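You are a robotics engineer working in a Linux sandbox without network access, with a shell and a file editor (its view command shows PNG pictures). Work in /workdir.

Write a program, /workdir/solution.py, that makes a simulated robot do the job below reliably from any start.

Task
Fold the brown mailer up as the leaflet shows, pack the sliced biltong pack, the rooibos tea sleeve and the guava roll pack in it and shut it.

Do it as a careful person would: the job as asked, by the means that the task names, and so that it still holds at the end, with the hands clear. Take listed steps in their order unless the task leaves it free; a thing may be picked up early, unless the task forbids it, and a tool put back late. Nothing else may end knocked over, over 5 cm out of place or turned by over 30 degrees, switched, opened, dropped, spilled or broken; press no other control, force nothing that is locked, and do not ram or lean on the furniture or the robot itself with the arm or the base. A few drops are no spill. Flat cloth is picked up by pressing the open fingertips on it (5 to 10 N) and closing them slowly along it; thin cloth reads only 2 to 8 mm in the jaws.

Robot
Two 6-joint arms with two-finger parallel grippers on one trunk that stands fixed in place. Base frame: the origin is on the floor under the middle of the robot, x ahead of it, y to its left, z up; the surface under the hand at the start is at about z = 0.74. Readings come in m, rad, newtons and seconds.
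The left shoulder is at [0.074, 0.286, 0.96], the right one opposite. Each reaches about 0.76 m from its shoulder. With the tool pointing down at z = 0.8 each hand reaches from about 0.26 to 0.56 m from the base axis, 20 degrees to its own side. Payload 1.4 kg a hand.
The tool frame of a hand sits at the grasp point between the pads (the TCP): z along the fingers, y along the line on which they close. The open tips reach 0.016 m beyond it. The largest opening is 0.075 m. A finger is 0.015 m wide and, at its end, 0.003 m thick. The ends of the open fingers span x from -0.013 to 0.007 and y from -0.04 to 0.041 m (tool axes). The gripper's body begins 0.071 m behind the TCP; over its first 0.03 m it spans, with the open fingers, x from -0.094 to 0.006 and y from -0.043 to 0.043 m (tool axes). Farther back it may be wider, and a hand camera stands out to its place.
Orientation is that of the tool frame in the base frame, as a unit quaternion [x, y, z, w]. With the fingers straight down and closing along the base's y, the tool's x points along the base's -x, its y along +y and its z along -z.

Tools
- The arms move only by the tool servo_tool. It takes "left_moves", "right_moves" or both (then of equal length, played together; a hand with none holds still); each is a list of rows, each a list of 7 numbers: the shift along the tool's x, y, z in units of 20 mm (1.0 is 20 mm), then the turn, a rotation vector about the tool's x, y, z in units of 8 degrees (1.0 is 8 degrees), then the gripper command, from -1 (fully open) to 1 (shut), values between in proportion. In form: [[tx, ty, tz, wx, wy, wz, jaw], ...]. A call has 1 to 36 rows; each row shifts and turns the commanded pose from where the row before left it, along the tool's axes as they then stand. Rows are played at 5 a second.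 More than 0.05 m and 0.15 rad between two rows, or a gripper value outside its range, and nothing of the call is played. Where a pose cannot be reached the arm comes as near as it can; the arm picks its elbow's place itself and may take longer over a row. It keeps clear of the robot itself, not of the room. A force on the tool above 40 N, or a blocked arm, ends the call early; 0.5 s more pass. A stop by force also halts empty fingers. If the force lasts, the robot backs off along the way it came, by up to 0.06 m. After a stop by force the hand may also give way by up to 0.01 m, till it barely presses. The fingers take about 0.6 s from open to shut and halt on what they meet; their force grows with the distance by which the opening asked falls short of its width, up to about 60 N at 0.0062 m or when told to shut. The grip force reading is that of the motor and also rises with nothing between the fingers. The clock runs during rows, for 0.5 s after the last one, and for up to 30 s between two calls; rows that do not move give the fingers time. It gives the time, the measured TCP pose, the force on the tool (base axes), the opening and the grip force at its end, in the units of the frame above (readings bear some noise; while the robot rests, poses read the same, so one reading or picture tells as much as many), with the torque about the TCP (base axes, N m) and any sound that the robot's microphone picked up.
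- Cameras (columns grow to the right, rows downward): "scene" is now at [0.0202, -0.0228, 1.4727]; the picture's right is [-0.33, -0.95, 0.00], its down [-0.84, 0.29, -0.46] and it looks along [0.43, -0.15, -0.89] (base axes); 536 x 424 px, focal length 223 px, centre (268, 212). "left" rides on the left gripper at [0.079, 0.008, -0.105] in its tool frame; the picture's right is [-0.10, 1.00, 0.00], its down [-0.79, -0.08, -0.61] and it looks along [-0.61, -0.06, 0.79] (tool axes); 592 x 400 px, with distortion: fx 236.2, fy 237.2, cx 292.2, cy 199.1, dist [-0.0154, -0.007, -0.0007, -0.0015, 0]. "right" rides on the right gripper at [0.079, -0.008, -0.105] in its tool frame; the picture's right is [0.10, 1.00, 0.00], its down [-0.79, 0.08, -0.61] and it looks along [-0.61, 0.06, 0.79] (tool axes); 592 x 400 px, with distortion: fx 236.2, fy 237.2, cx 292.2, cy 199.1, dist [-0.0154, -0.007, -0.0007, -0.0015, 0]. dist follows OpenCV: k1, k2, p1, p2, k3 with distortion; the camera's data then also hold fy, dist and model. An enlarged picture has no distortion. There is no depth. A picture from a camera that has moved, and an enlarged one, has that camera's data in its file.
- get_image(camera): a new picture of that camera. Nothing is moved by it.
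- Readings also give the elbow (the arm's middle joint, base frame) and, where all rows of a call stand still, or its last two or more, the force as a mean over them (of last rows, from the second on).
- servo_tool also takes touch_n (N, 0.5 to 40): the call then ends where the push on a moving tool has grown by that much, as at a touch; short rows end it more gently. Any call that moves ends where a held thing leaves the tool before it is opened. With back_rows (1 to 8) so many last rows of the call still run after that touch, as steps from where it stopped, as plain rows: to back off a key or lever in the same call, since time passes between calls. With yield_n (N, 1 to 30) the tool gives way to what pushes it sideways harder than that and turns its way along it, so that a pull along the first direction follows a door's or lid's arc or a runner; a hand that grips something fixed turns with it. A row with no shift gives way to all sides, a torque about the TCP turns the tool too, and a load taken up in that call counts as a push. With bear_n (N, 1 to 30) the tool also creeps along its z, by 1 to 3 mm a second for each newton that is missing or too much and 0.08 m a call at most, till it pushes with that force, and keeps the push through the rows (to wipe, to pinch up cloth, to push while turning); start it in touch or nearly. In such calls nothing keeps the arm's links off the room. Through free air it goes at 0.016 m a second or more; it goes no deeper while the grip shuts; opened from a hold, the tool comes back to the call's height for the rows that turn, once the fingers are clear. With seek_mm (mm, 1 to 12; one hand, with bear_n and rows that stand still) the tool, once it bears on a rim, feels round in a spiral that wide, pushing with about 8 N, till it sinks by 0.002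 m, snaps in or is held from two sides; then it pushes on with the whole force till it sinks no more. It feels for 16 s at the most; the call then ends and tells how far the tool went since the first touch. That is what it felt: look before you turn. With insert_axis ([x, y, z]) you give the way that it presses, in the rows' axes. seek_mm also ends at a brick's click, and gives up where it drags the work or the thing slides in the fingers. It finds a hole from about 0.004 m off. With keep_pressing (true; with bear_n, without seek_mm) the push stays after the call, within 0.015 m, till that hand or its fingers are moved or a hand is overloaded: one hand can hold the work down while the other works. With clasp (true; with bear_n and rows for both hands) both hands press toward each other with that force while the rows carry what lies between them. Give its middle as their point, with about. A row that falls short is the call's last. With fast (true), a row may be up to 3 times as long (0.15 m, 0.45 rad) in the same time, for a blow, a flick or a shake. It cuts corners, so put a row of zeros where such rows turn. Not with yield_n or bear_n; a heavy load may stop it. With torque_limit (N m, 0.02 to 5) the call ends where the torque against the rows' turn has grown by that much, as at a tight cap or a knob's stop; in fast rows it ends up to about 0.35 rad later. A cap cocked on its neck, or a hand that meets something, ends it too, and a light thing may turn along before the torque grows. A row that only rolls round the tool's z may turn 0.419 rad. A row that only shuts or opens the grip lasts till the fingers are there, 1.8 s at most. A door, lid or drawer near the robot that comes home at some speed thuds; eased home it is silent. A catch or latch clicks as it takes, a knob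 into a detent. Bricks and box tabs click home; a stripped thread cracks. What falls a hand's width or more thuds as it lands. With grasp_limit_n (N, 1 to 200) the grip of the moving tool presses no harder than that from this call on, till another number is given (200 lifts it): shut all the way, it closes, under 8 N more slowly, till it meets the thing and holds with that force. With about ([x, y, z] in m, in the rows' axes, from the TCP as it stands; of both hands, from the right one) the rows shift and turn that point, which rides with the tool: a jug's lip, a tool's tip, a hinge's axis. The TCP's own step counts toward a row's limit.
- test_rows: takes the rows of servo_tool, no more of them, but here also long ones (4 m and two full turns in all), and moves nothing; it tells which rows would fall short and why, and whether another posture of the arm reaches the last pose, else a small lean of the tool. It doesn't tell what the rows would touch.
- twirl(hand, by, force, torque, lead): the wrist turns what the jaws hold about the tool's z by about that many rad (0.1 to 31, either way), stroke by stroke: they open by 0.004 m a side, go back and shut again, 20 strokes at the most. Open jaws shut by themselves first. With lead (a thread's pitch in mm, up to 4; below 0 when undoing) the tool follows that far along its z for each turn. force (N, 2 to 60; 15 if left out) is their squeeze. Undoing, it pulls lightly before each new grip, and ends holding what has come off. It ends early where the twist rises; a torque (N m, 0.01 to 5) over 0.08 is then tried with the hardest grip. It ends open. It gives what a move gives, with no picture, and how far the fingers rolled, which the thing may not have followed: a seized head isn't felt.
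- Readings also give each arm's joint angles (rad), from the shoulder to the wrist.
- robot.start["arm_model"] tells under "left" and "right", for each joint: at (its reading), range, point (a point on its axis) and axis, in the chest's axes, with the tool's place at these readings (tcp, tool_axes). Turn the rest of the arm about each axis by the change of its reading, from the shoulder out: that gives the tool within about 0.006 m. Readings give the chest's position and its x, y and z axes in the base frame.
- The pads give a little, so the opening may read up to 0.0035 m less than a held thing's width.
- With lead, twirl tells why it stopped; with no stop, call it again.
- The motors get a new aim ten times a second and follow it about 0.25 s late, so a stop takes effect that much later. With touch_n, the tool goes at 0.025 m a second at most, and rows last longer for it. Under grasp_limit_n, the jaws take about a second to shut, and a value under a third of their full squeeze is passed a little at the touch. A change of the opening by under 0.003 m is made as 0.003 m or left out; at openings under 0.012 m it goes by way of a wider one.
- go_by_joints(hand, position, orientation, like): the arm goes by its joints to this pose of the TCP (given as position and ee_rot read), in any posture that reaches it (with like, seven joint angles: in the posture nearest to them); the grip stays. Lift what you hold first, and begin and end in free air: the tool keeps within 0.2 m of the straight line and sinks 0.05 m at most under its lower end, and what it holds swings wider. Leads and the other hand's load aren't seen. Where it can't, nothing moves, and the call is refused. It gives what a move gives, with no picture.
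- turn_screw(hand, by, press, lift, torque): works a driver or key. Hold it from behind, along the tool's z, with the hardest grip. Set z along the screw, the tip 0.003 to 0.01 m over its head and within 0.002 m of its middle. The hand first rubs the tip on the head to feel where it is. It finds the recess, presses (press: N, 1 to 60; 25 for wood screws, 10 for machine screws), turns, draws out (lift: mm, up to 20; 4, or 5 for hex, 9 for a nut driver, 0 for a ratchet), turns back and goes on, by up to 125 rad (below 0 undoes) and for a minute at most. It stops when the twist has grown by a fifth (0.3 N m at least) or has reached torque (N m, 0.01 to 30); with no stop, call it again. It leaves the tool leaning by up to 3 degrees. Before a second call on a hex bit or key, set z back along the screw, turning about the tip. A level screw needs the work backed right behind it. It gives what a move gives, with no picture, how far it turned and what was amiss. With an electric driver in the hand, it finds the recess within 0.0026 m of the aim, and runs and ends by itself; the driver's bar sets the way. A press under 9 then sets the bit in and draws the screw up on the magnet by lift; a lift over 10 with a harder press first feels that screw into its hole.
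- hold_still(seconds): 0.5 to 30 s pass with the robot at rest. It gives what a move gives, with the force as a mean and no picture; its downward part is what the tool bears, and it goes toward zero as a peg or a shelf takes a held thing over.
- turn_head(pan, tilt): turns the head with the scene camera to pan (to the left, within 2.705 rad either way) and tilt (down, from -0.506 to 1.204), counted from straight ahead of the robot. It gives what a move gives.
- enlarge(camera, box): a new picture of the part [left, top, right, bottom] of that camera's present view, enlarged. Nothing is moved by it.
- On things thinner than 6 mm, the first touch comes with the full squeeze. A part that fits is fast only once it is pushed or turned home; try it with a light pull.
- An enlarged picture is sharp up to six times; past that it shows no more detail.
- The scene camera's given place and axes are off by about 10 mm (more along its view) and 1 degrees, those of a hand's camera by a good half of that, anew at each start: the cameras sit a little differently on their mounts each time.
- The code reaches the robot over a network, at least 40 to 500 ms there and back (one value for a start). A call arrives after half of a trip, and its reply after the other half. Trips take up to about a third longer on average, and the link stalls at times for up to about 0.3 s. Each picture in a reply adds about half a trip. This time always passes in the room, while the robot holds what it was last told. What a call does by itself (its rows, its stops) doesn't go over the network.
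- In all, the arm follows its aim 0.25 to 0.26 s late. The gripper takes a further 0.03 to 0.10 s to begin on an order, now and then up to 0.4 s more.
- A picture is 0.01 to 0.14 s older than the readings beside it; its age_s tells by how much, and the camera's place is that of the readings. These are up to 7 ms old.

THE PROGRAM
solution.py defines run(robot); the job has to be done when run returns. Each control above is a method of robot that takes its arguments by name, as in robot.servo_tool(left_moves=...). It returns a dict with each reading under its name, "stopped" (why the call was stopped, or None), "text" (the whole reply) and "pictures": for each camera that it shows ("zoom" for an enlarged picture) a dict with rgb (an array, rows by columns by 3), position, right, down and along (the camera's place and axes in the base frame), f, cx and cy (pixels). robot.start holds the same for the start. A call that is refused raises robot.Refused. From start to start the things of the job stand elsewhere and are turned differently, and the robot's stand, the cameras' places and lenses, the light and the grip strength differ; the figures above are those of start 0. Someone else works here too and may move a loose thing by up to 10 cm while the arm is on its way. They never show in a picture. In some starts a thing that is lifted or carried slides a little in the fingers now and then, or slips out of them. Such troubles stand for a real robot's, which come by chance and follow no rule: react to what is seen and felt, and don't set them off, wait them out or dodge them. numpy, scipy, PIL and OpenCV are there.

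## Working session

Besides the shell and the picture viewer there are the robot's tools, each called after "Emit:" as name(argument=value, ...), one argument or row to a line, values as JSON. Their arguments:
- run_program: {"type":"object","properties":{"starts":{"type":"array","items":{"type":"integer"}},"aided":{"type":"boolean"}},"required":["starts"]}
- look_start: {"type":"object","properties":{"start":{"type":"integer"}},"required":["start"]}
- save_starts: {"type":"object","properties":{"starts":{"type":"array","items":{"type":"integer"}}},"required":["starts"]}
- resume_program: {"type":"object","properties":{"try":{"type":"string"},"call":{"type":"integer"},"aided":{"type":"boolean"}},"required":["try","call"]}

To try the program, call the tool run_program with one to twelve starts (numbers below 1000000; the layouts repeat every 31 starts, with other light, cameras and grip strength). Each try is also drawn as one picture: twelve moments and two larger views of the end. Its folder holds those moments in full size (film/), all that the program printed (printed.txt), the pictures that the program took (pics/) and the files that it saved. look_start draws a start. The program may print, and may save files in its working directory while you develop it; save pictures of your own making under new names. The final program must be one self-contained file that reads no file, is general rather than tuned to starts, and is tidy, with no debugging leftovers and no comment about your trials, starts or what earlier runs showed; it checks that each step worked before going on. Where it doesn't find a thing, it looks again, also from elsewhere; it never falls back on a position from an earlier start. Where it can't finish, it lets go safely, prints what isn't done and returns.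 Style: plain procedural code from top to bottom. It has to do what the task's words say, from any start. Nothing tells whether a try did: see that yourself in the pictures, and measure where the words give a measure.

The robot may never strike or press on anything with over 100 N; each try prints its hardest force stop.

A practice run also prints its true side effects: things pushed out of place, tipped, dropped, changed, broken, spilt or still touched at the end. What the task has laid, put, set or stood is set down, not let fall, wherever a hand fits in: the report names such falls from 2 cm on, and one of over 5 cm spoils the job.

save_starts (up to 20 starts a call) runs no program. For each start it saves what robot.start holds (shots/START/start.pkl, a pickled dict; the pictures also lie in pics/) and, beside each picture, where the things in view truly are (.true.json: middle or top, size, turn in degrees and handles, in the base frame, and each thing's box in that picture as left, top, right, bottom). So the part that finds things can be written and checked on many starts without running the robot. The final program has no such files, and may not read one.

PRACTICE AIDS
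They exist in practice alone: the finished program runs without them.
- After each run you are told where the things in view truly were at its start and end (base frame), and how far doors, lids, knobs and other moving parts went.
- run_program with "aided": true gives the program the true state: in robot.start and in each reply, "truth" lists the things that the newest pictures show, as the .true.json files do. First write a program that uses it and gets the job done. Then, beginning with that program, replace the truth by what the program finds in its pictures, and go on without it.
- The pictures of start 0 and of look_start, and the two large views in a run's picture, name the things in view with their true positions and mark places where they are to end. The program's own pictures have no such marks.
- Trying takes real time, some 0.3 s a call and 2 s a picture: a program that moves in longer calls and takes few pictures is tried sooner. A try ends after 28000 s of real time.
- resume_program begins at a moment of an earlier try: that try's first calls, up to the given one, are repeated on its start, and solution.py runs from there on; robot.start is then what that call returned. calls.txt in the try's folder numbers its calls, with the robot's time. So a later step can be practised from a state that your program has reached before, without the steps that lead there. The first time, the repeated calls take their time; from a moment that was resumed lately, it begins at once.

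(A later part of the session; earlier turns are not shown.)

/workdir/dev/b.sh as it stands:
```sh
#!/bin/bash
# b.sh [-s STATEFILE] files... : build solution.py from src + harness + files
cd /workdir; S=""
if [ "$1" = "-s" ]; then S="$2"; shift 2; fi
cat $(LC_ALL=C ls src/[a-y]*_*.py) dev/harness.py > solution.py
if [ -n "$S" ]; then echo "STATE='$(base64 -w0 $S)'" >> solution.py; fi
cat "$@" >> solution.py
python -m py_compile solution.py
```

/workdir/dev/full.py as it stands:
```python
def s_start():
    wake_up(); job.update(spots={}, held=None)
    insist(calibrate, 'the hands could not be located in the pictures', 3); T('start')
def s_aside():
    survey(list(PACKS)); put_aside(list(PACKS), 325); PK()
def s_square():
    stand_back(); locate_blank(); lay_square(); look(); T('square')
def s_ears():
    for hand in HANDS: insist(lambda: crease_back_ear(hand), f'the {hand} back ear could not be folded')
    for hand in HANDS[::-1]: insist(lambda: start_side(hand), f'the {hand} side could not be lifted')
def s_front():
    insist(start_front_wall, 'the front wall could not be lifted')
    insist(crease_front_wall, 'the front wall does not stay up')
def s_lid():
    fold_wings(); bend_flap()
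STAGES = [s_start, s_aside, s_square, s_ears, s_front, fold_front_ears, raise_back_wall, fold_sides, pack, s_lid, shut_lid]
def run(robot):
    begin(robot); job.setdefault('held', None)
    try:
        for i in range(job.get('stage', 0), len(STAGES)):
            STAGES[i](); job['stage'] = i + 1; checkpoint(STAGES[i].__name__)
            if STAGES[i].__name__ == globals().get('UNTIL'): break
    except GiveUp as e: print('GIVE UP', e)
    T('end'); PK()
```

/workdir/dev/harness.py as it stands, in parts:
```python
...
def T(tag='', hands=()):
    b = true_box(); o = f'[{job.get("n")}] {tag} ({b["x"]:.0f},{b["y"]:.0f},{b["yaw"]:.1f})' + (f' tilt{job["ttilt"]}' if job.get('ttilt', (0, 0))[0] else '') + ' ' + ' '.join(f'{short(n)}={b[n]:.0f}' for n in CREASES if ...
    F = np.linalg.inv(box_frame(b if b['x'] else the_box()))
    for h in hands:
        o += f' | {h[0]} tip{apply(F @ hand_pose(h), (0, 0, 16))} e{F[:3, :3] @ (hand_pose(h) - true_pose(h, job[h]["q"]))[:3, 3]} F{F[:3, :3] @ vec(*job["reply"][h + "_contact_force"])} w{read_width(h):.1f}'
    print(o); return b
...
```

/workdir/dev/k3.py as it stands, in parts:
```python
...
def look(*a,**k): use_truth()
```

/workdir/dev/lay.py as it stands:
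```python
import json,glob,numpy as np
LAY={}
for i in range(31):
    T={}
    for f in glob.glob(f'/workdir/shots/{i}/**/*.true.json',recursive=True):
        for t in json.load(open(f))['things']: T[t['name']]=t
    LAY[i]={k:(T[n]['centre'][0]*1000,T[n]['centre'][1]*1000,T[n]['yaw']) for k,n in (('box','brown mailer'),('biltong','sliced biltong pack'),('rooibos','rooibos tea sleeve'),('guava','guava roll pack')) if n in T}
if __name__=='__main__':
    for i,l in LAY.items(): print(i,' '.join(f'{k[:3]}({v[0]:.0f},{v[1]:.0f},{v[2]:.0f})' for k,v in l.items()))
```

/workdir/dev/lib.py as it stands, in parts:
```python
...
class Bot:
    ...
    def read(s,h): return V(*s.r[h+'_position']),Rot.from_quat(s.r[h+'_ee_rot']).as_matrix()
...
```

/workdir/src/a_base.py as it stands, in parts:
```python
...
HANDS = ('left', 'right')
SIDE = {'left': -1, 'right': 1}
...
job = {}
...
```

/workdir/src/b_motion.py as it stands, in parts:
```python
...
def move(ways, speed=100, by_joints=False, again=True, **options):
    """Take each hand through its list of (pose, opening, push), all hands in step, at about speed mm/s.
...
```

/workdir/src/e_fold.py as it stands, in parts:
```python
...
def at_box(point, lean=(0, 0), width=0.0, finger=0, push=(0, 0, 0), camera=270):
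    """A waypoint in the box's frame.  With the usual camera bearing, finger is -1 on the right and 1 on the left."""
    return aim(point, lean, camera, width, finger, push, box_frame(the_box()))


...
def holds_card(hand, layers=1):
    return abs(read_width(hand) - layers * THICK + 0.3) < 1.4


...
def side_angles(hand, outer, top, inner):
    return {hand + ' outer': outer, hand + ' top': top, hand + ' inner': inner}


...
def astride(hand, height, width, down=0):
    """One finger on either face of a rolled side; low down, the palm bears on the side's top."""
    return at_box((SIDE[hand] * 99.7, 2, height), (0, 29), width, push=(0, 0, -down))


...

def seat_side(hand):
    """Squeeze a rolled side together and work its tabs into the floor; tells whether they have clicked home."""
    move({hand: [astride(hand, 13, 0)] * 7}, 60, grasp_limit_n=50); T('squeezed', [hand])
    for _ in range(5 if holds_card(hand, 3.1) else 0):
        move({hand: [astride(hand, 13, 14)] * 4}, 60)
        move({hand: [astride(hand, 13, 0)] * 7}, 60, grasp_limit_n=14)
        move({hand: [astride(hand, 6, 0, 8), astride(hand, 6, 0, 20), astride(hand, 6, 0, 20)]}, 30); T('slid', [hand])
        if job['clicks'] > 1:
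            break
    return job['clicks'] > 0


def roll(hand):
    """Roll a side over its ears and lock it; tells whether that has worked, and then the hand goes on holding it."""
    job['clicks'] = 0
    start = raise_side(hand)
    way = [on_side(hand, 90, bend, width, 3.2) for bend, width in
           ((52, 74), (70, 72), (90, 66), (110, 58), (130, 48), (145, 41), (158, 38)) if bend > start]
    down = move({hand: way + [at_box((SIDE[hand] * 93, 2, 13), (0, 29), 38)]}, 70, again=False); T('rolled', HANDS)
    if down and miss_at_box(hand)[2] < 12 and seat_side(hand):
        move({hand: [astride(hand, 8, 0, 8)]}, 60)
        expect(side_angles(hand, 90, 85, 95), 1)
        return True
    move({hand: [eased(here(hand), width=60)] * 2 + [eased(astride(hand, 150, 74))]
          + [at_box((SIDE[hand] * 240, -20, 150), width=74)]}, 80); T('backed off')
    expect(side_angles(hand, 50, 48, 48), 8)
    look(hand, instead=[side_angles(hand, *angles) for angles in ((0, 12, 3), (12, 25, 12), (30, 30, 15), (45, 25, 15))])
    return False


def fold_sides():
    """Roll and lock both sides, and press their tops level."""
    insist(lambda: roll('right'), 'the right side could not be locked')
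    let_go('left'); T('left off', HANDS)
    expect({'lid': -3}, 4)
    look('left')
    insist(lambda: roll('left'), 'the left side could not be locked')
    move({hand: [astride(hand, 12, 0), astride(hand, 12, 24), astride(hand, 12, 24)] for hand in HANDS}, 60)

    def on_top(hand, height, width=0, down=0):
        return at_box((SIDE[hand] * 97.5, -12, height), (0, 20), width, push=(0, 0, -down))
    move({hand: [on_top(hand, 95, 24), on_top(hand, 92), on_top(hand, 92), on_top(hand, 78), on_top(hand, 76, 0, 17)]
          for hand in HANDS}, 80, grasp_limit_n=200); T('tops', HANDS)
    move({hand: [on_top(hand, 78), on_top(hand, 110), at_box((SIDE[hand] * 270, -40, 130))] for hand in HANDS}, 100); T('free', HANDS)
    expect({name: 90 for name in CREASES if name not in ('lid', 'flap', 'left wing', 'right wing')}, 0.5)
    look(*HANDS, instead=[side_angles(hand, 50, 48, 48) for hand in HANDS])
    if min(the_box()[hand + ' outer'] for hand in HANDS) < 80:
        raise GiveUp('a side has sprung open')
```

```bash
cd /workdir; cat src/d_setup.py src/dd_aside.py
```

```text
# ---------------------------------------------------------------- getting ready

def own_side(hand, x, y, z, lean_x=0, lean_in=0, camera=180, width=0):
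    """A waypoint in the room, given as for the left hand and mirrored for the right one."""
    s = -SIDE[hand]
    return aim((x, s * y, z), (lean_x, -s * lean_in), s * camera, width)


def eased(waypoint, back=0.0, up=0.0, width=None):
    """A waypoint without its push, drawn back along the fingers and raised."""
    frame = pose((0, 0, up)) @ waypoint[0] @ pose((0, 0, -back))
    return frame, waypoint[1] if width is None else float(width), NO_PUSH


def here(hand):
    return true_pose(hand, job[hand]['q']), job[hand]['width'], NO_PUSH


def above(waypoint, height):
    return eased(waypoint, up=max(0, height - apply(waypoint[0], (0, 0, 16))[2]))


def go_to(targets, height=60):
    """Take hands up from where they are and across to points above their targets."""
    move({hand: [here(hand), above(here(hand), height), above(target, height)] for hand, target in targets.items()},
         250, by_joints=True)


def bear_on(hand, waypoint):
    """Push down at a waypoint till the hand rests on something; gives how much higher than expected that is."""
    rise = 0
    for _ in range(4):
        move({hand: [(pose((0, 0, rise)) @ waypoint[0],) + waypoint[1:]]}, 40)
        miss = (hand_pose(hand) - here(hand)[0])[2, 3]
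        rise += miss
        if miss > -1.5:
            break
    return rise


def insist(step, failure, tries=4):
    """Repeat a step till it tells that it has worked."""
    if not any(step() for _ in range(tries)):
        raise GiveUp(failure)


def stand_back(hands=HANDS, posture=(330, 300, 170, 0, 15, 160), height=110):
    go_to({hand: own_side(hand, *posture) for hand in hands}, height)


LOOKOUTS = ((260, 460, 210, 10, 0, 170), (330, 300, 170, 0, 0, 180),
            (380, 200, 200, 20, 0, 130), (330, 450, 150, 0, -15, 200))


def wake_up():
    """Send both arms to a known pose beside the work and turn the head to the table."""
    for hand in HANDS:
        take_over(hand, own_side(hand, 330, 330, 190)[0])
        send_outright(hand)
    call('turn_head', pan=0.0, tilt=1.1)


def locate_box(yaws):
    """Find the box anew in a picture of the whole scene; tells whether it was found."""
    job['scene'] = photo('scene')
    place = find_box(job['scene'], the_box(), yaws)
    if place:
        expect({'x': place['x'], 'y': place['y']}, 20)
        expect({'yaw': wrap(place['yaw'] + 90) - 90}, 4)
        observe(job['scene'])
    return bool(place)


def locate_blank():
    """Find the flat blank anew, if need be with the arms in other places."""
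    for posture in LOOKOUTS:
        if locate_box(range(0, 360, 5)):
            return
        stand_back(posture=posture, height=130)
    raise GiveUp('the flat mailer was not found')


def look(*hands, instead=()):
    """Update the belief from a close-up of the scene and from these hands' cameras.

    instead lists other angles that some creases may have; one of them is taken if it fits the pictures better.
    """
    for _ in range(3):
        shapes = [{**the_box(), **angles} for angles in ({}, *instead)]
        corners = np.vstack([corners for shape in shapes for corners in outlines(shape)])
        views = [close_up(np.r_[corners - (30, 30, 0), corners + (30, 30, 0)])] + [photo(hand) for hand in hands]
        scores = [sum(coverage(view, shape) @ (1, -1) for view in views) for shape in shapes]
        best = np.argmax(np.r_[scores[0] + 500, scores[1:]])
        card, bare = coverage(views[0], shapes[best])
        D('  look', [int((score - scores[0]) / 100) for score in scores[1:]], f'card {card / 100:.0f} bare {bare / (card + bare + 1):.3f}')
        if bare < 0.12 * (card + bare):
            if best:
                expect(instead[best - 1], 8)
            may_have_slid(4 + 100 * bare / (card + bare), 1.5 + 30 * bare / (card + bare))
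            for view in views:
                observe(view)
            ERR()
            return
        locate_box(the_box()['yaw'] + np.arange(-45, 46, 5))
    raise GiveUp('the mailer does not look as it should')


def calibrate():
    """Look at the flat blank from many postures to learn where the hands truly are; tells whether that has worked."""
    first_belief()
    locate_blank()
    fits = 0
    for posture in ((330, 140, 120, 0, 0, 180), (400, 120, 90, 0, 25, 90), (450, 130, 100, 25, 15, 130),
                    (330, 100, 70, 0, 45, 180), (430, 150, 90, -10, 10, 60), (390, 110, 60, 35, 15, 170)):
        move({hand: [own_side(hand, *posture)] for hand in HANDS}, 250, by_joints=True)
        fits += sum(observe(photo(hand)) for hand in HANDS)
    stand_back()
    card, bare = coverage(photo('scene'), the_box())
    D('  calibrated', fits, bare / (card + bare + 1)); ERR('cal')
    return fits > 7 and bare < 0.04 * (card + bare)


# ---------------------------------------------------------------- laying the blank square

WORK_PLACE = {'x': 400, 'y': 15, 'yaw': -90}
TURNING_POINT = vec(425, 20, 0)
BLANK_MIDDLE = vec(0, 40, 0)


def next_stroke(box):
    """The shift of the blank's middle, and the turn about it, that take it on toward the work place."""
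    angle = wrap(WORK_PLACE['yaw'] - box['yaw'])
    goal = TURNING_POINT if abs(angle) > 45 else apply(box_frame(WORK_PLACE), BLANK_MIDDLE)
    shift = goal - apply(box_frame(box), BLANK_MIDDLE)
    distance = np.linalg.norm(shift)
    most = np.interp(distance, (50, 100), (45, 12))
    return shift * min(1, 80 / max(distance, 1)), np.clip(angle, -most, most)


def pressing(hand, point, push=(0, 0, 0)):
    """Shut fingertips on a point of the room, leaning away from the shoulder as far as is needed to reach it."""
    out = (point - shoulder(hand))[:2]
    lean = np.interp(np.linalg.norm(out), (360, 440, 520, 600), (10, 18, 30, 42))
    return aim(point, lean * unit(out), 180 + 15 * SIDE[hand], push=push)


def drag_blank(shift, angle):
    """Slide the blank under two pressing hands; they go farther, as they slip on it."""
    middle = apply(box_frame(the_box()), BLANK_MIDDLE)
    shift, angle = 1.1 * shift + 7 * shift / max(np.linalg.norm(shift), 7), 1.4 * angle + np.clip(3 * angle, -9, 9)
    grasp = np.clip(vec(410, 0, 0) - middle - shift / 2, -35, 35) + vec(0, 0, THICK)
    ways = {}
    for hand in HANDS:
        spoke = grasp + turn(0, 0, -angle / 2) @ vec(0, -95 * SIDE[hand], 0)
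        points = [middle + shift * part + turn(0, 0, angle * part) @ spoke for part in np.linspace(0, 1, 5)]
        pulls = [3 * unit(b - a + 1e-6) - vec(0, 0, 7) for a, b in zip(points, points[1:])]
        first, last = pressing(hand, points[0]), pressing(hand, points[-1])
        ways[hand] = ([eased(first, up=8), pressing(hand, points[0], (0, 0, -7))]
                      + [pressing(hand, point, pull) for point, pull in zip(points, pulls[:1] + pulls)]
                      + [pressing(hand, points[-1], (0, 0, -7)), last, eased(last, up=25)])
    go_to({hand: way[0] for hand, way in ways.items()}, 50)
    move(ways, 70)


def lay_square():
    """Bring the flat blank to the work place, with its front wall toward the robot."""
    for stroke in range(20):
        shift, angle = next_stroke(the_box())
        if np.linalg.norm(shift) < 10 and abs(angle) < 3 + stroke / 6:
            return
        drag_blank(shift, angle)
        stand_back(height=50)
        locate_blank()
        T('dragged')
    raise GiveUp('the flat mailer could not be laid square')


# ---------------------------------------------------------------- clearing the work place

PITCH = 10


def seen_on_table(names):
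    """Look over the table, with the arms in one place after another; tells whether all these packs were found."""
    best = {name: (0.35, None) for name in names}
    for posture in LOOKOUTS:
        stand_back(posture=posture, height=130)
        for hand in HANDS:
            side = [(x, -SIDE[hand] * y, 0) for x in (170, 730) for y in (40, 680)]
            for view in (close_up(side), photo(hand)):
                for name in names:
                    best[name] = max(best[name], find_pack(view, name), key=lambda found: found[0])
        if all(score > 0.7 for score, _ in best.values()):
            break
    job['spots'].update({name: spot for name, (_, spot) in best.items() if spot is not None})
    D('survey', {n[:7]: (round(s, 2), p) for n, (s, p) in best.items()})
    return all(spot is not None for _, spot in best.values())


def survey(names):
    insist(lambda: seen_on_table(names), 'not found: ' + ' or '.join(names), 2)


def nearer_hand(spot):
    return 'left' if spot[1] > 0 else 'right'


def look_down(name, pose_for):
    """Hover over a pack till the hand's camera sees it where it was thought to lie; gives the hand."""
    for _ in range(4):
        spot = job['spots'][name]
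        hand = nearer_hand(spot)
        go_to({hand: eased(pose_for(hand, spot), 55, width=75)}, 60)
        score, found = find_pack(keep(photo(hand), 'pk'), name)
        D('  look_down', name[:7], round(score, 2), found, None if found is None else found - spot)
        if score < 0.35 or np.linalg.norm((found - spot)[:2]) > 140:
            survey([name])
            continue
        job['spots'][name] = found
        if np.linalg.norm((found - spot)[:2]) < 20 and abs(wrap((found - spot)[2], 180)) < 15:
            return hand
    raise GiveUp(f'the {name} could not be seen from above')


def on_pack(frame, camera, height, width=0.0, down=0.0):
    """Fingers on either long side of a pack that lies along the camera's bearing, at the origin of a frame."""
    toward = vec(cos(camera), sin(camera), 0)
    return aim(10 * toward + vec(0, 0, height), -PITCH * toward, camera, width, push=(0, 0, -down), frame=frame)


def ease_of(hand, waypoint):
    """How far a pose, and the way down to it, keep from the joints' limits and from the robot's body."""
    rooms = [min(room, q[2] - 45) for q, room in (joints_for(hand, eased(waypoint, back)[0]) for back in (0, 55))]
    return min(*rooms, (apply(waypoint[0], (100, 0, -130))[0] - 170) / 3, (waypoint[0][0, 3] - 200) / 3)


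def grasp_at(hand, spot, width=75, down=0.0):
    """The easier of the two ways to take a pack at a spot."""
    return max((on_pack(pose((*spot[:2], 0)), camera, 2, width, down) for camera in (spot[2], spot[2] + 180)),
               key=lambda waypoint: ease_of(hand, waypoint))


def pack_rim(name, spot):
    length, width, _ = PACKS[name]
    return apply(spot_frame(spot), rim_of([mirrored([(length / 2, -width / 2), (length / 2, width / 2)])], 12)[0])


def gap_to_others(name, points):
    """How near points come to the other packs on the table."""
    gaps = [np.linalg.norm(np.maximum(abs(apply(np.linalg.inv(spot_frame(spot)), points)[..., :2])
                                      - vec(*PACKS[other][:2]) / 2, 0), axis=-1).min(-1)
            for other, spot in job['spots'].items() if other != name]
    return np.min(gaps + [np.full(points.shape[:-2], 1000)], axis=0)


def lies_well(name, spot, clear, margin=0):
    """Whether a pack at this spot is that far to the side of the work place, and easy to take."""
    rim, hand = pack_rim(name, spot), nearer_hand(spot)
    return (abs(rim[:, 1] - WORK_PLACE['y']).min() > clear + margin and abs(spot[1]) < 540 - margin
            and gap_to_others(name, rim) > 22 + margin and ease_of(hand, grasp_at(hand, spot)) > 10 + margin / 3)


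def gaps_on_way(name, shift):
    """How near a pack comes to the others at ten points of a straight slide."""
    return gap_to_others(name, pack_rim(name, job['spots'][name]) + np.linspace(0.1, 1, 10)[:, None, None] * shift)


def better_spot(name, clear):
    """The nearest spot at which a pack would lie well, if possible with a free way to it and room to spare."""
    spot = job['spots'][name]
    shifts = [vec(x, np.sign(spot[1]) * y, spot[2]) - spot for x in range(260, 560, 10) for y in range(200, 530, 10)]
    costs = [np.linalg.norm(shift) + 600 * np.mean(gaps_on_way(name, shift) < 6) for shift in shifts]
    for _, i, margin in sorted((cost + extra, i, margin) for i, cost in enumerate(costs)
                               for margin, extra in ((18, 0), (9, 150))):
        if lies_well(name, spot + shifts[i], clear, margin):
            return spot + shifts[i]
    raise GiveUp(f'there is no room for the {name}')


def on_top_of(hand, spot, camera, height=17, push=(0, 0, 0)):
    """Shut fingertips on the middle of a pack."""
    out = spot[:2] - shoulder(hand)[:2]
    lean = np.interp(np.linalg.norm(out), (250, 360, 440, 520, 600), (0, 10, 18, 30, 42))
    return aim((*spot[:2], height), lean * unit(out), camera, push=push)


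def easy_bearing(hand, spots):
    """A bearing of the camera with which a hand can press on all these spots."""
    return max(range(60, 301, 15), key=lambda camera: np.mean(
        [min(ease_of(hand, on_top_of(hand, spot, camera)), 25) for spot in spots]) - abs(camera - 180) / 100)


def about_to_press(hand, spot):
    return on_top_of(hand, spot, easy_bearing(hand, [spot]))


def slide_pack(name, clear):
    """Press on a pack and slide it to a better spot."""
    hand = look_down(name, about_to_press)
    start, end = job['spots'][name], better_spot(name, clear)
    way = unit(end - start)
    spots = np.linspace(start, end + 6 * way, 5)
    camera = easy_bearing(hand, spots)
    move({hand: [on_top_of(hand, start, camera, height) for height in (45, 26)]}, 70)
    height = 17 + bear_on(hand, on_top_of(hand, start, camera, push=(0, 0, -6)))
    D('  slide', name[:7], start, end, camera, round(height, 1))
    move({hand: [on_top_of(hand, spot, camera, height - 1, 3 * way - (0, 0, 6)) for spot in spots]
          + [on_top_of(hand, spots[-1], camera, height + up, (0, 0, -down)) for up, down in ((0, 5), (0, 0), (25, 0))]}, 70)
    brushed = gaps_on_way(name, end - start).min() < 8
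    job['spots'][name] = end
    for other in [name] + [other for other in job['spots'] if brushed and other != name]:
        look_down(other, about_to_press)


def put_aside(names, clear):
    """Slide packs till each lies that far to the side of the work place, and is easy to take."""
    for _ in range(4 * len(names)):
        amiss = [name for name in names if not lies_well(name, job['spots'][name], clear)]
        if not amiss:
            return
        slide_pack(max(amiss, key=lambda name: abs(job['spots'][name][1])), clear)
    raise GiveUp('the packs could not be moved out of the way')
```

```bash
cd /workdir; python - <<'E'
import re
s=open('src/e_fold.py').read()
s=s.replace("return at_box((SIDE[hand] * 99.7, 2, height), (0, 29), width, push=(0, 0, -down))","return at_box((SIDE[hand] * 99.7, 12, height), (0, 36), width, push=(0, 0, -down))")
a=s.index("def seat_side"); b=s.index("def roll(hand)")
s=s[:a]+'''def seat_side(hand):
    """Squeeze a rolled side together and work its tabs into the floor; tells whether they have clicked home."""
    move({hand: [astride(hand, 17, 0)] * 7}, 60, grasp_limit_n=50); T('squeezed', [hand])
    for _ in range(3 if holds_card(hand, 3.1) else 0):
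        move({hand: [astride(hand, 17, 14)] * 4}, 60)
        move({hand: [astride(hand, 17, 0)] * 7}, 60, grasp_limit_n=14)
        move({hand: [astride(hand, 8, 0, 8), astride(hand, 8, 0, 20), astride(hand, 8, 0, 20)]}, 30); T('slid', [hand])
        if job['clicks'] < 2:
            move({hand: [astride(hand, 8, 13, 20)] * 4}, 30); T('loose', [hand])
        if job['clicks'] > 1:
            break
    return job['clicks'] > 0


'''+s[b:]
s=s.replace("move({hand: [astride(hand, 8, 0, 8)]}, 60)","move({hand: [astride(hand, 10, 0, 8)]}, 60)")
s=s.replace("[astride(hand, 12, 0), astride(hand, 12, 24), astride(hand, 12, 24)]","[astride(hand, 14, 0), astride(hand, 14, 24), astride(hand, 14, 24)]")
s=s.replace("""    look(hand, instead=[side_angles(hand, *angles) for angles in ((0, 12, 3), (12, 25, 12), (30, 30, 15), (45, 25, 15))])
""","""    look(hand, instead=[side_angles(hand, *angles) for angles in
                        ((0, 12, 3), (12, 25, 12), (30, 30, 15), (45, 25, 15), (78, 42, 55), (90, 30, 66))])
""")
s=s.replace("look(*HANDS, instead=[side_angles(hand, 50, 48, 48) for hand in HANDS])","look(*HANDS, instead=[side_angles(hand, *angles) for hand in HANDS for angles in ((50, 48, 48), (75, 42, 55))])")
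open('src/e_fold.py','w').write(s)
E
python dev/lay.py | head -40; dev/b.sh dev/full.py
```

```text
0 box(308,-52,-102) bil(455,271,92) roo(233,-474,-103) gua(523,-303,61)
1 box(389,39,-75) bil(335,503,-155) roo(583,-203,-106) gua(344,-294,34)
2 box(361,14,-107) bil(558,387,-91) roo(556,-289,-100) gua(405,-294,154)
3 box(371,-25,-34) bil(289,293,-149) roo(462,-441,-165) gua(266,-334,-141)
4 box(382,-36,142) bil(544,344,31) roo(449,-388,174) gua(405,-491,40)
5 box(481,88,155) bil(420,362,151) roo(412,-312,-142) gua(251,-397,-51)
6 box(514,-60,46) bil(399,354,126) roo(636,-269,-148) gua(453,-332,68)
7 box(253,-46,-85) bil(499,287,8) roo(469,-277,167) gua(306,-370,-74)
8 box(335,-72,-85) bil(660,237,-78) roo(500,-406,-114) gua(523,-275,170)
9 box(289,-123,-102) bil(356,348,42) roo(552,-387,-5) gua(410,-477,-50)
10 box(449,6,-41) bil(479,329,-158) roo(545,-336,-143) gua(372,-393,12)
11 box(275,-123,-67) bil(461,260,-170) roo(515,-447,170) gua(243,-427,123)
12 box(461,-57,61) bil(308,228,31) roo(495,-388,152) gua(286,-487,118)
13 box(302,-104,-75) bil(481,413,-61) roo(462,-472,-4) gua(229,-426,118)
14 box(440,78,-64) bil(314,469,-47) roo(301,-386,-14) gua(317,-187,-126)
15 box(361,-124,-104) bil(619,269,-106) roo(360,-538,67) gua(575,-371,61)
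16 box(444,93,41) bil(295,449,49) roo(365,-279,158) gua(215,-270,-47)
17 box(352,-110,-111) bil(400,258,118) roo(479,-383,142) gua(493,-521,70)
18 box(426,-124,-76) bil(460,325,-40) roo(602,-276,15) gua(338,-476,-16)
19 box(346,-83,-56) bil(411,283,41) roo(401,-418,30) gua(254,-420,-123)
20 box(338,-5,-90) bil(489,254,97) roo(555,-252,84) gua(264,-362,-164)
21 box(354,-49,-76) bil(349,402,150) roo(243,-285,-177) gua(477,-331,67)
22 box(429,38,156) bil(252,271,-27) roo(470,-454,80) gua(253,-362,-176)
23 box(380,-112,-90) bil(539,203,106) roo(356,-645,47) gua(221,-440,-77)
24 box(424,77,-144) bil(221,192,-93) roo(503,-441,102) gua(281,-569,79)
25 box(367,-148,-88) bil(485,152,163) roo(481,-424,35) gua(306,-581,-137)
26 box(364,18,-109) bil(476,338,4) roo(521,-291,32) gua(232,-412,-163)
27 box(556,16,86) bil(523,322,41) roo(414,-418,138) gua(322,-225,112)
28 box(298,25,-99) bil(547,372,175) roo(553,-378,57) gua(405,-347,118)
29 box(405,-14,-89) bil(619,365,-82) roo(627,-298,152) gua(371,-407,-63)
30 box(342,-125,-32) bil(425,257,-53) roo(429,-388,87) gua(223,-427,-34)
```

Emit:
run_program(
  starts=[1,2,3,22],
  aided=true,
)

```text
start 1: the program ran to its end; ended at 603 s after 294 calls; force stops 0; side effects: none; picture: runs/080_start1/film.png
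truly, at the start (base frame, m): brown mailer middle [0.389, 0.039, 0.741], turned -75.0 degrees; sliced biltong pack middle [0.335, 0.503, 0.748], turned -155.0 degrees; brown mailer inside top [0.393, 0.04, 0.743], turned -75.0 degrees; rooibos tea sleeve middle [0.583, -0.203, 0.749], turned -106.0 degrees; guava roll pack middle [0.344, -0.294, 0.748], turned 34.0 degrees; brown mailer left outer wall middle [0.352, 0.174, 0.741], turned to 0.0 degrees (shut 90.0, open 0.0); brown mailer left wall top middle [0.342, 0.213, 0.741], turned to 0.0 degrees (shut 90.0, open 0.0); brown mailer right front ear middle [0.329, -0.109, 0.741], turned to -0.0 degrees (shut 90.0, open 0.0); brown mailer right wall top middle [0.436, -0.134, 0.741], turned to 0.0 degrees (shut 90.0, open 0.0); brown mailer right inner wall middle [0.447, -0.172, 0.741], turned to 0.0 degrees (shut 90.0, open 0.0); brown mailer left inner wall middle [0.332, 0.251, 0.741], turned to 0.0 degrees (shut 90.0, open 0.0); brown mailer left back ear middle [0.449, 0.188, 0.741], turned to 0.0 degrees (shut 90.0, open 0.0); brown mailer left front ear middle [0.262, 0.137, 0.741], turned to -0.0 degrees (shut 90.0, open 0.0); brown mailer right outer wall middle [0.426, -0.096, 0.741], turned to -0.0 degrees (shut 90.0, open 0.0); brown mailer back wall middle [0.484, 0.065, 0.741], turned to -0.0 degrees (shut 90.0, open 0.0); brown mailer front wall middle [0.295, 0.014, 0.741], turned to 0.0 degrees (shut 90.0, open 0.0)
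truly, at the end (base frame, m): brown mailer middle [0.403, -0.013, 0.741], turned -92.0 degrees; brown mailer left wall top middle [0.407, 0.087, 0.814], turned to 92.1 degrees (shut 90.0, open 0.0); brown mailer right wall top middle [0.399, -0.113, 0.815], turned to 88.7 degrees (shut 90.0, open 0.0); brown mailer left front ear middle [0.372, 0.088, 0.777], turned to 89.7 degrees (shut 90.0, open 0.0); brown mailer right front ear middle [0.365, -0.112, 0.777], turned to 89.6 degrees (shut 90.0, open 0.0); brown mailer left outer wall middle [0.407, 0.091, 0.778], turned to 89.6 degrees (shut 90.0, open 0.0); brown mailer left lid wing middle [0.407, 0.075, 0.785], turned to 99.5 degrees (shut 90.0, open 0.0); brown mailer right outer wall middle [0.399, -0.116, 0.778], turned to 89.6 degrees (shut 90.0, open 0.0); brown mailer right lid wing middle [0.401, -0.1, 0.785], turned to 99.2 degrees (shut 90.0, open 0.0); brown mailer left inner wall middle [0.406, 0.084, 0.778], turned to 87.4 degrees (shut 90.0, open 0.0); brown mailer right inner wall middle [0.4, -0.109, 0.779], turned to 90.8 degrees (shut 90.0, open 0.0); brown mailer lid middle [0.403, -0.013, 0.812], turned to 91.2 degrees (shut 90.0, open 0.0); brown mailer front wall middle [0.341, -0.011, 0.778], turned to 89.3 degrees (shut 90.0, open 0.0); brown mailer tuck flap middle [0.344, -0.011, 0.777], turned to 88.4 degrees (shut 90.0, open 0.0); brown mailer back wall middle [0.464, -0.015, 0.778], turned to 91.0 degrees (shut 90.0, open 0.0)
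truly, parts that move: brown mailer left outer wall turns from 90 (shut) to 0 (open) degrees: 0 at the start, 0 to 90.3 on the way, 89.6 at the end; brown mailer left wall top turns from 90 (shut) to 0 (open) degrees: 0 at the start, 0 to 97.4 on the way, 92.1 at the end; brown mailer right front ear turns from 90 (shut) to 0 (open) degrees: -0 at the start, -77.2 to 172.1 on the way, 89.6 at the end; brown mailer right wall top turns from 90 (shut) to 0 (open) degrees: 0 at the start, 0 to 90.3 on the way, 88.7 at the end; brown mailer right inner wall turns from 90 (shut) to 0 (open) degrees: 0 at the start, 0 to 110.6 on the way, 90.8 at the end; brown mailer left inner wall turns from 90 (shut) to 0 (open) degrees: 0 at the start, 0 to 110.8 on the way, 87.4 at the end; brown mailer left back ear turns from 90 (shut) to 0 (open) degrees: 0 at the start, 0 to 172 on the way, 89.6 at the end; brown mailer left front ear turns from 90 (shut) to 0 (open) degrees: -0 at the start, -77.2 to 172 on the way, 89.7 at the end

start 2: the program ran to its end; ended at 391 s after 190 calls; force stops 0; side effects: home parcel left back ear is still touched; home parcel lid is still touched; home parcel left dust is still touched; picture: runs/080_start2/film.png
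truly, at the start (base frame, m): brown mailer middle [0.361, 0.014, 0.741], turned -107.0 degrees; sliced biltong pack middle [0.558, 0.387, 0.748], turned -91.0 degrees; brown mailer inside top [0.365, 0.013, 0.743], turned -107.0 degrees; rooibos tea sleeve middle [0.556, -0.289, 0.749], turned -100.0 degrees; guava roll pack middle [0.405, -0.294, 0.748], turned 154.0 degrees; brown mailer right outer wall middle [0.321, -0.12, 0.741], turned to -0.0 degrees (shut 90.0, open 0.0); brown mailer right wall top middle [0.31, -0.158, 0.741], turned to 0.0 degrees (shut 90.0, open 0.0); brown mailer right inner wall middle [0.299, -0.196, 0.741], turned to 0.0 degrees (shut 90.0, open 0.0); brown mailer right front ear middle [0.232, -0.081, 0.741], turned to -0.0 degrees (shut 90.0, open 0.0); brown mailer right back ear middle [0.417, -0.136, 0.741], turned to 0.0 degrees (shut 90.0, open 0.0); brown mailer front wall middle [0.267, 0.042, 0.741], turned to 0.0 degrees (shut 90.0, open 0.0); brown mailer left front ear middle [0.305, 0.164, 0.741], turned to -0.0 degrees (shut 90.0, open 0.0); brown mailer back wall middle [0.455, -0.014, 0.741], turned to -0.0 degrees (shut 90.0, open 0.0); brown mailer left outer wall middle [0.401, 0.149, 0.741], turned to 0.0 degrees (shut 90.0, open 0.0); brown mailer right lid wing middle [0.513, -0.156, 0.741], turned to 0.0 degrees (shut 90.0, open 0.0); brown mailer left wall top middle [0.412, 0.187, 0.741], turned to 0.0 degrees (shut 90.0, open 0.0)
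truly, at the end (base frame, m): brown mailer middle [0.401, -0.009, 0.742], turned -90.0 degrees; brown mailer inside top [0.405, -0.009, 0.743], turned -90.0 degrees; rooibos tea sleeve middle [0.536, -0.407, 0.749], turned -102.0 degrees; guava roll pack middle [0.412, -0.388, 0.748], turned 154.0 degrees; brown mailer left back ear middle [0.435, 0.091, 0.776], turned to 89.4 degrees (shut 90.0, open 0.0); brown mailer left outer wall middle [0.401, 0.131, 0.742], turned to 0.1 degrees (shut 90.0, open 0.0); brown mailer left front ear middle [0.367, 0.085, 0.776], turned to 101.3 degrees (shut 90.0, open 0.0); brown mailer left wall top middle [0.401, 0.171, 0.742], turned to 5.7 degrees (shut 90.0, open 0.0); brown mailer left lid wing middle [0.474, 0.11, 0.873], turned to -1.1 degrees (shut 90.0, open 0.0); brown mailer back wall middle [0.462, -0.009, 0.778], turned to 90.7 degrees (shut 90.0, open 0.0); brown mailer left inner wall middle [0.401, 0.209, 0.752], turned to 9.9 degrees (shut 90.0, open 0.0); brown mailer front wall middle [0.341, -0.009, 0.778], turned to 91.0 degrees (shut 90.0, open 0.0); brown mailer lid middle [0.474, -0.009, 0.873], turned to -12.4 degrees (shut 90.0, open 0.0); brown mailer right wall top middle [0.402, -0.161, 0.799], turned to 43.2 degrees (shut 90.0, open 0.0); brown mailer right inner wall middle [0.402, -0.134, 0.827], turned to 47.0 degrees (shut 90.0, open 0.0); brown mailer right lid wing middle [0.474, -0.128, 0.873], turned to 0.0 degrees (shut 90.0, open 0.0)
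truly, parts that move: brown mailer right outer wall turns from 90 (shut) to 0 (open) degrees: -0 at the start, -0 to 89 on the way, 88.9 at the end; brown mailer right wall top turns from 90 (shut) to 0 (open) degrees: 0 at the start, 0 to 78.4 on the way, 43.2 at the end; brown mailer right inner wall turns from 90 (shut) to 0 (open) degrees: 0 at the start, 0 to 85 on the way, 47 at the end; brown mailer right front ear turns from 90 (shut) to 0 (open) degrees: -0 at the start, -77.3 to 172 on the way, 90.3 at the end; brown mailer right back ear turns from 90 (shut) to 0 (open) degrees: 0 at the start, 0 to 172 on the way, 89.5 at the end; brown mailer front wall turns from 90 (shut) to 0 (open) degrees: 0 at the start, 0 to 161 on the way, 91 at the end; brown mailer left front ear turns from 90 (shut) to 0 (open) degrees: -0 at the start, -77.3 to 172 on the way, 101.3 at the end; brown mailer back wall turns from 90 (shut) to 0 (open) degrees: -0 at the start, -0 to 90.7 on the way, 90.7 at the end

start 3: the program ran to its end; ended at 642 s after 309 calls; force stops 0; side effects: none; picture: runs/080_start3/film.png
truly, at the start (base frame, m): brown mailer middle [0.371, -0.025, 0.741], turned -34.0 degrees; sliced biltong pack middle [0.289, 0.293, 0.748], turned -149.0 degrees; brown mailer inside top [0.373, -0.022, 0.743], turned -34.0 degrees; rooibos tea sleeve middle [0.462, -0.441, 0.749], turned -165.0 degrees; guava roll pack middle [0.266, -0.334, 0.748], turned -141.0 degrees; brown mailer left outer wall middle [0.254, 0.052, 0.741], turned to 0.0 degrees (shut 90.0, open 0.0); brown mailer left wall top middle [0.221, 0.074, 0.741], turned to 0.0 degrees (shut 90.0, open 0.0); brown mailer left back ear middle [0.318, 0.126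, 0.741], turned to 0.0 degrees (shut 90.0, open 0.0); brown mailer left inner wall middle [0.188, 0.096, 0.741], turned to 0.0 degrees (shut 90.0, open 0.0); brown mailer left front ear middle [0.211, -0.035, 0.741], turned to -0.0 degrees (shut 90.0, open 0.0); brown mailer right front ear middle [0.423, -0.176, 0.741], turned to -0.0 degrees (shut 90.0, open 0.0); brown mailer back wall middle [0.425, 0.056, 0.741], turned to -0.0 degrees (shut 90.0, open 0.0); brown mailer front wall middle [0.317, -0.107, 0.741], turned to 0.0 degrees (shut 90.0, open 0.0); brown mailer left lid wing middle [0.379, 0.203, 0.741], turned to 0.0 degrees (shut 90.0, open 0.0); brown mailer lid middle [0.478, 0.137, 0.741], turned to -0.0 degrees (shut 90.0, open 0.0); brown mailer right outer wall middle [0.487, -0.103, 0.741], turned to 0.0 degrees (shut 90.0, open 0.0)
truly, at the end (base frame, m): brown mailer middle [0.398, -0.005, 0.741], turned -88.0 degrees; brown mailer right wall top middle [0.401, -0.105, 0.814], turned to 92.0 degrees (shut 90.0, open 0.0); brown mailer left wall top middle [0.396, 0.095, 0.815], turned to 90.0 degrees (shut 90.0, open 0.0); brown mailer right front ear middle [0.367, -0.106, 0.777], turned to 89.6 degrees (shut 90.0, open 0.0); brown mailer left front ear middle [0.362, 0.094, 0.777], turned to 89.6 degrees (shut 90.0, open 0.0); brown mailer right outer wall middle [0.401, -0.109, 0.778], turned to 89.6 degrees (shut 90.0, open 0.0); brown mailer right lid wing middle [0.402, -0.093, 0.785], turned to 99.1 degrees (shut 90.0, open 0.0); brown mailer left outer wall middle [0.396, 0.098, 0.778], turned to 89.6 degrees (shut 90.0, open 0.0); brown mailer left lid wing middle [0.397, 0.083, 0.785], turned to 99.3 degrees (shut 90.0, open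 0.0); brown mailer right inner wall middle [0.401, -0.101, 0.778], turned to 87.4 degrees (shut 90.0, open 0.0); brown mailer left inner wall middle [0.396, 0.091, 0.779], turned to 89.4 degrees (shut 90.0, open 0.0); brown mailer lid middle [0.399, -0.005, 0.812], turned to 91.2 degrees (shut 90.0, open 0.0); brown mailer front wall middle [0.337, -0.007, 0.778], turned to 89.3 degrees (shut 90.0, open 0.0); brown mailer tuck flap middle [0.34, -0.007, 0.777], turned to 88.4 degrees (shut 90.0, open 0.0); brown mailer back wall middle [0.459, -0.003, 0.778], turned to 91.0 degrees (shut 90.0, open 0.0)
truly, parts that move: brown mailer left outer wall turns from 90 (shut) to 0 (open) degrees: 0 at the start, 0 to 90.3 on the way, 89.6 at the end; brown mailer left wall top turns from 90 (shut) to 0 (open) degrees: 0 at the start, 0 to 97.5 on the way, 90 at the end; brown mailer left back ear turns from 90 (shut) to 0 (open) degrees: 0 at the start, 0 to 172 on the way, 89.6 at the end; brown mailer left inner wall turns from 90 (shut) to 0 (open) degrees: 0 at the start, 0 to 110.6 on the way, 89.4 at the end; brown mailer left front ear turns from 90 (shut) to 0 (open) degrees: -0 at the start, -77 to 172.1 on the way, 89.6 at the end; brown mailer right front ear turns from 90 (shut) to 0 (open) degrees: -0 at the start, -77 to 172.1 on the way, 89.6 at the end; brown mailer back wall turns from 90 (shut) to 0 (open) degrees: -0 at the start, -0 to 91 on the way, 91 at the end; brown mailer front wall turns from 90 (shut) to 0 (open) degrees: 0 at the start, 0 to 160.9 on the way, 89.3 at the end

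start 22: the program ran to its end; ended at 605 s after 301 calls; force stops 0; side effects: none; picture: runs/080_start22/film.png
truly, at the start (base frame, m): brown mailer middle [0.429, 0.038, 0.741], turned 156.0 degrees; sliced biltong pack middle [0.252, 0.271, 0.748], turned -27.0 degrees; brown mailer inside top [0.427, 0.034, 0.743], turned 156.0 degrees; rooibos tea sleeve middle [0.47, -0.454, 0.749], turned 80.0 degrees; guava roll pack middle [0.253, -0.362, 0.748], turned -176.0 degrees; brown mailer right back ear middle [0.273, 0.001, 0.741], turned to 0.0 degrees (shut 90.0, open 0.0); brown mailer right outer wall middle [0.301, 0.095, 0.741], turned to 0.0 degrees (shut 90.0, open 0.0); brown mailer right wall top middle [0.264, 0.111, 0.741], turned to 0.0 degrees (shut 90.0, open 0.0); brown mailer right inner wall middle [0.228, 0.127, 0.741], turned to 0.0 degrees (shut 90.0, open 0.0); brown mailer tuck flap middle [0.312, -0.225, 0.741], turned to -0.0 degrees (shut 90.0, open 0.0); brown mailer lid middle [0.35, -0.14, 0.741], turned to -0.0 degrees (shut 90.0, open 0.0); brown mailer right lid wing middle [0.241, -0.092, 0.741], turned to 0.0 degrees (shut 90.0, open 0.0); brown mailer back wall middle [0.389, -0.052, 0.741], turned to -0.0 degrees (shut 90.0, open 0.0); brown mailer right front ear middle [0.351, 0.178, 0.741], turned to -0.0 degrees (shut 90.0, open 0.0); brown mailer left lid wing middle [0.459, -0.188, 0.741], turned to 0.0 degrees (shut 90.0, open 0.0); brown mailer front wall middle [0.468, 0.127, 0.741], turned to 0.0 degrees (shut 90.0, open 0.0)
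truly, at the end (base frame, m): brown mailer left wall top middle [0.395, 0.106, 0.815], turned to 89.6 degrees (shut 90.0, open 0.0); brown mailer right wall top middle [0.398, -0.094, 0.815], turned to 89.0 degrees (shut 90.0, open 0.0); brown mailer left front ear middle [0.361, 0.106, 0.777], turned to 89.6 degrees (shut 90.0, open 0.0); brown mailer right front ear middle [0.364, -0.094, 0.777], turned to 89.6 degrees (shut 90.0, open 0.0); brown mailer left outer wall middle [0.395, 0.11, 0.778], turned to 89.6 degrees (shut 90.0, open 0.0); brown mailer left lid wing middle [0.397, 0.094, 0.785], turned to 99.0 degrees (shut 90.0, open 0.0); brown mailer right outer wall middle [0.398, -0.097, 0.778], turned to 89.6 degrees (shut 90.0, open 0.0); brown mailer right lid wing middle [0.399, -0.082, 0.785], turned to 99.0 degrees (shut 90.0, open 0.0); brown mailer left inner wall middle [0.395, 0.102, 0.779], turned to 89.8 degrees (shut 90.0, open 0.0); brown mailer right inner wall middle [0.398, -0.09, 0.779], turned to 90.4 degrees (shut 90.0, open 0.0); brown mailer lid middle [0.397, 0.006, 0.812], turned to 91.3 degrees (shut 90.0, open 0.0); brown mailer front wall middle [0.335, 0.005, 0.778], turned to 89.3 degrees (shut 90.0, open 0.0); brown mailer tuck flap middle [0.338, 0.005, 0.777], turned to 88.3 degrees (shut 90.0, open 0.0); brown mailer back wall middle [0.458, 0.007, 0.778], turned to 90.9 degrees (shut 90.0, open 0.0)
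truly, parts that move: brown mailer right back ear turns from 90 (shut) to 0 (open) degrees: 0 at the start, 0 to 172 on the way, 89.6 at the end; brown mailer right outer wall turns from 90 (shut) to 0 (open) degrees: 0 at the start, 0 to 90.3 on the way, 89.6 at the end; brown mailer right wall top turns from 90 (shut) to 0 (open) degrees: 0 at the start, 0 to 90.5 on the way, 89 at the end; brown mailer right inner wall turns from 90 (shut) to 0 (open) degrees: 0 at the start, 0 to 111.3 on the way, 90.4 at the end; brown mailer tuck flap turns from 90 (shut) to 0 (open) degrees: -0 at the start, -0.1 to 114.3 on the way, 88.3 at the end; brown mailer lid turns from 90 (shut) to 0 (open) degrees: -0 at the start, -15.2 to 91.3 on the way, 91.3 at the end; brown mailer right lid wing turns from 90 (shut) to 0 (open) degrees: 0 at the start, 0 to 172 on the way, 99 at the end; brown mailer back wall turns from 90 (shut) to 0 (open) degrees: -0 at the start, -0 to 91 on the way, 90.9 at the end
```

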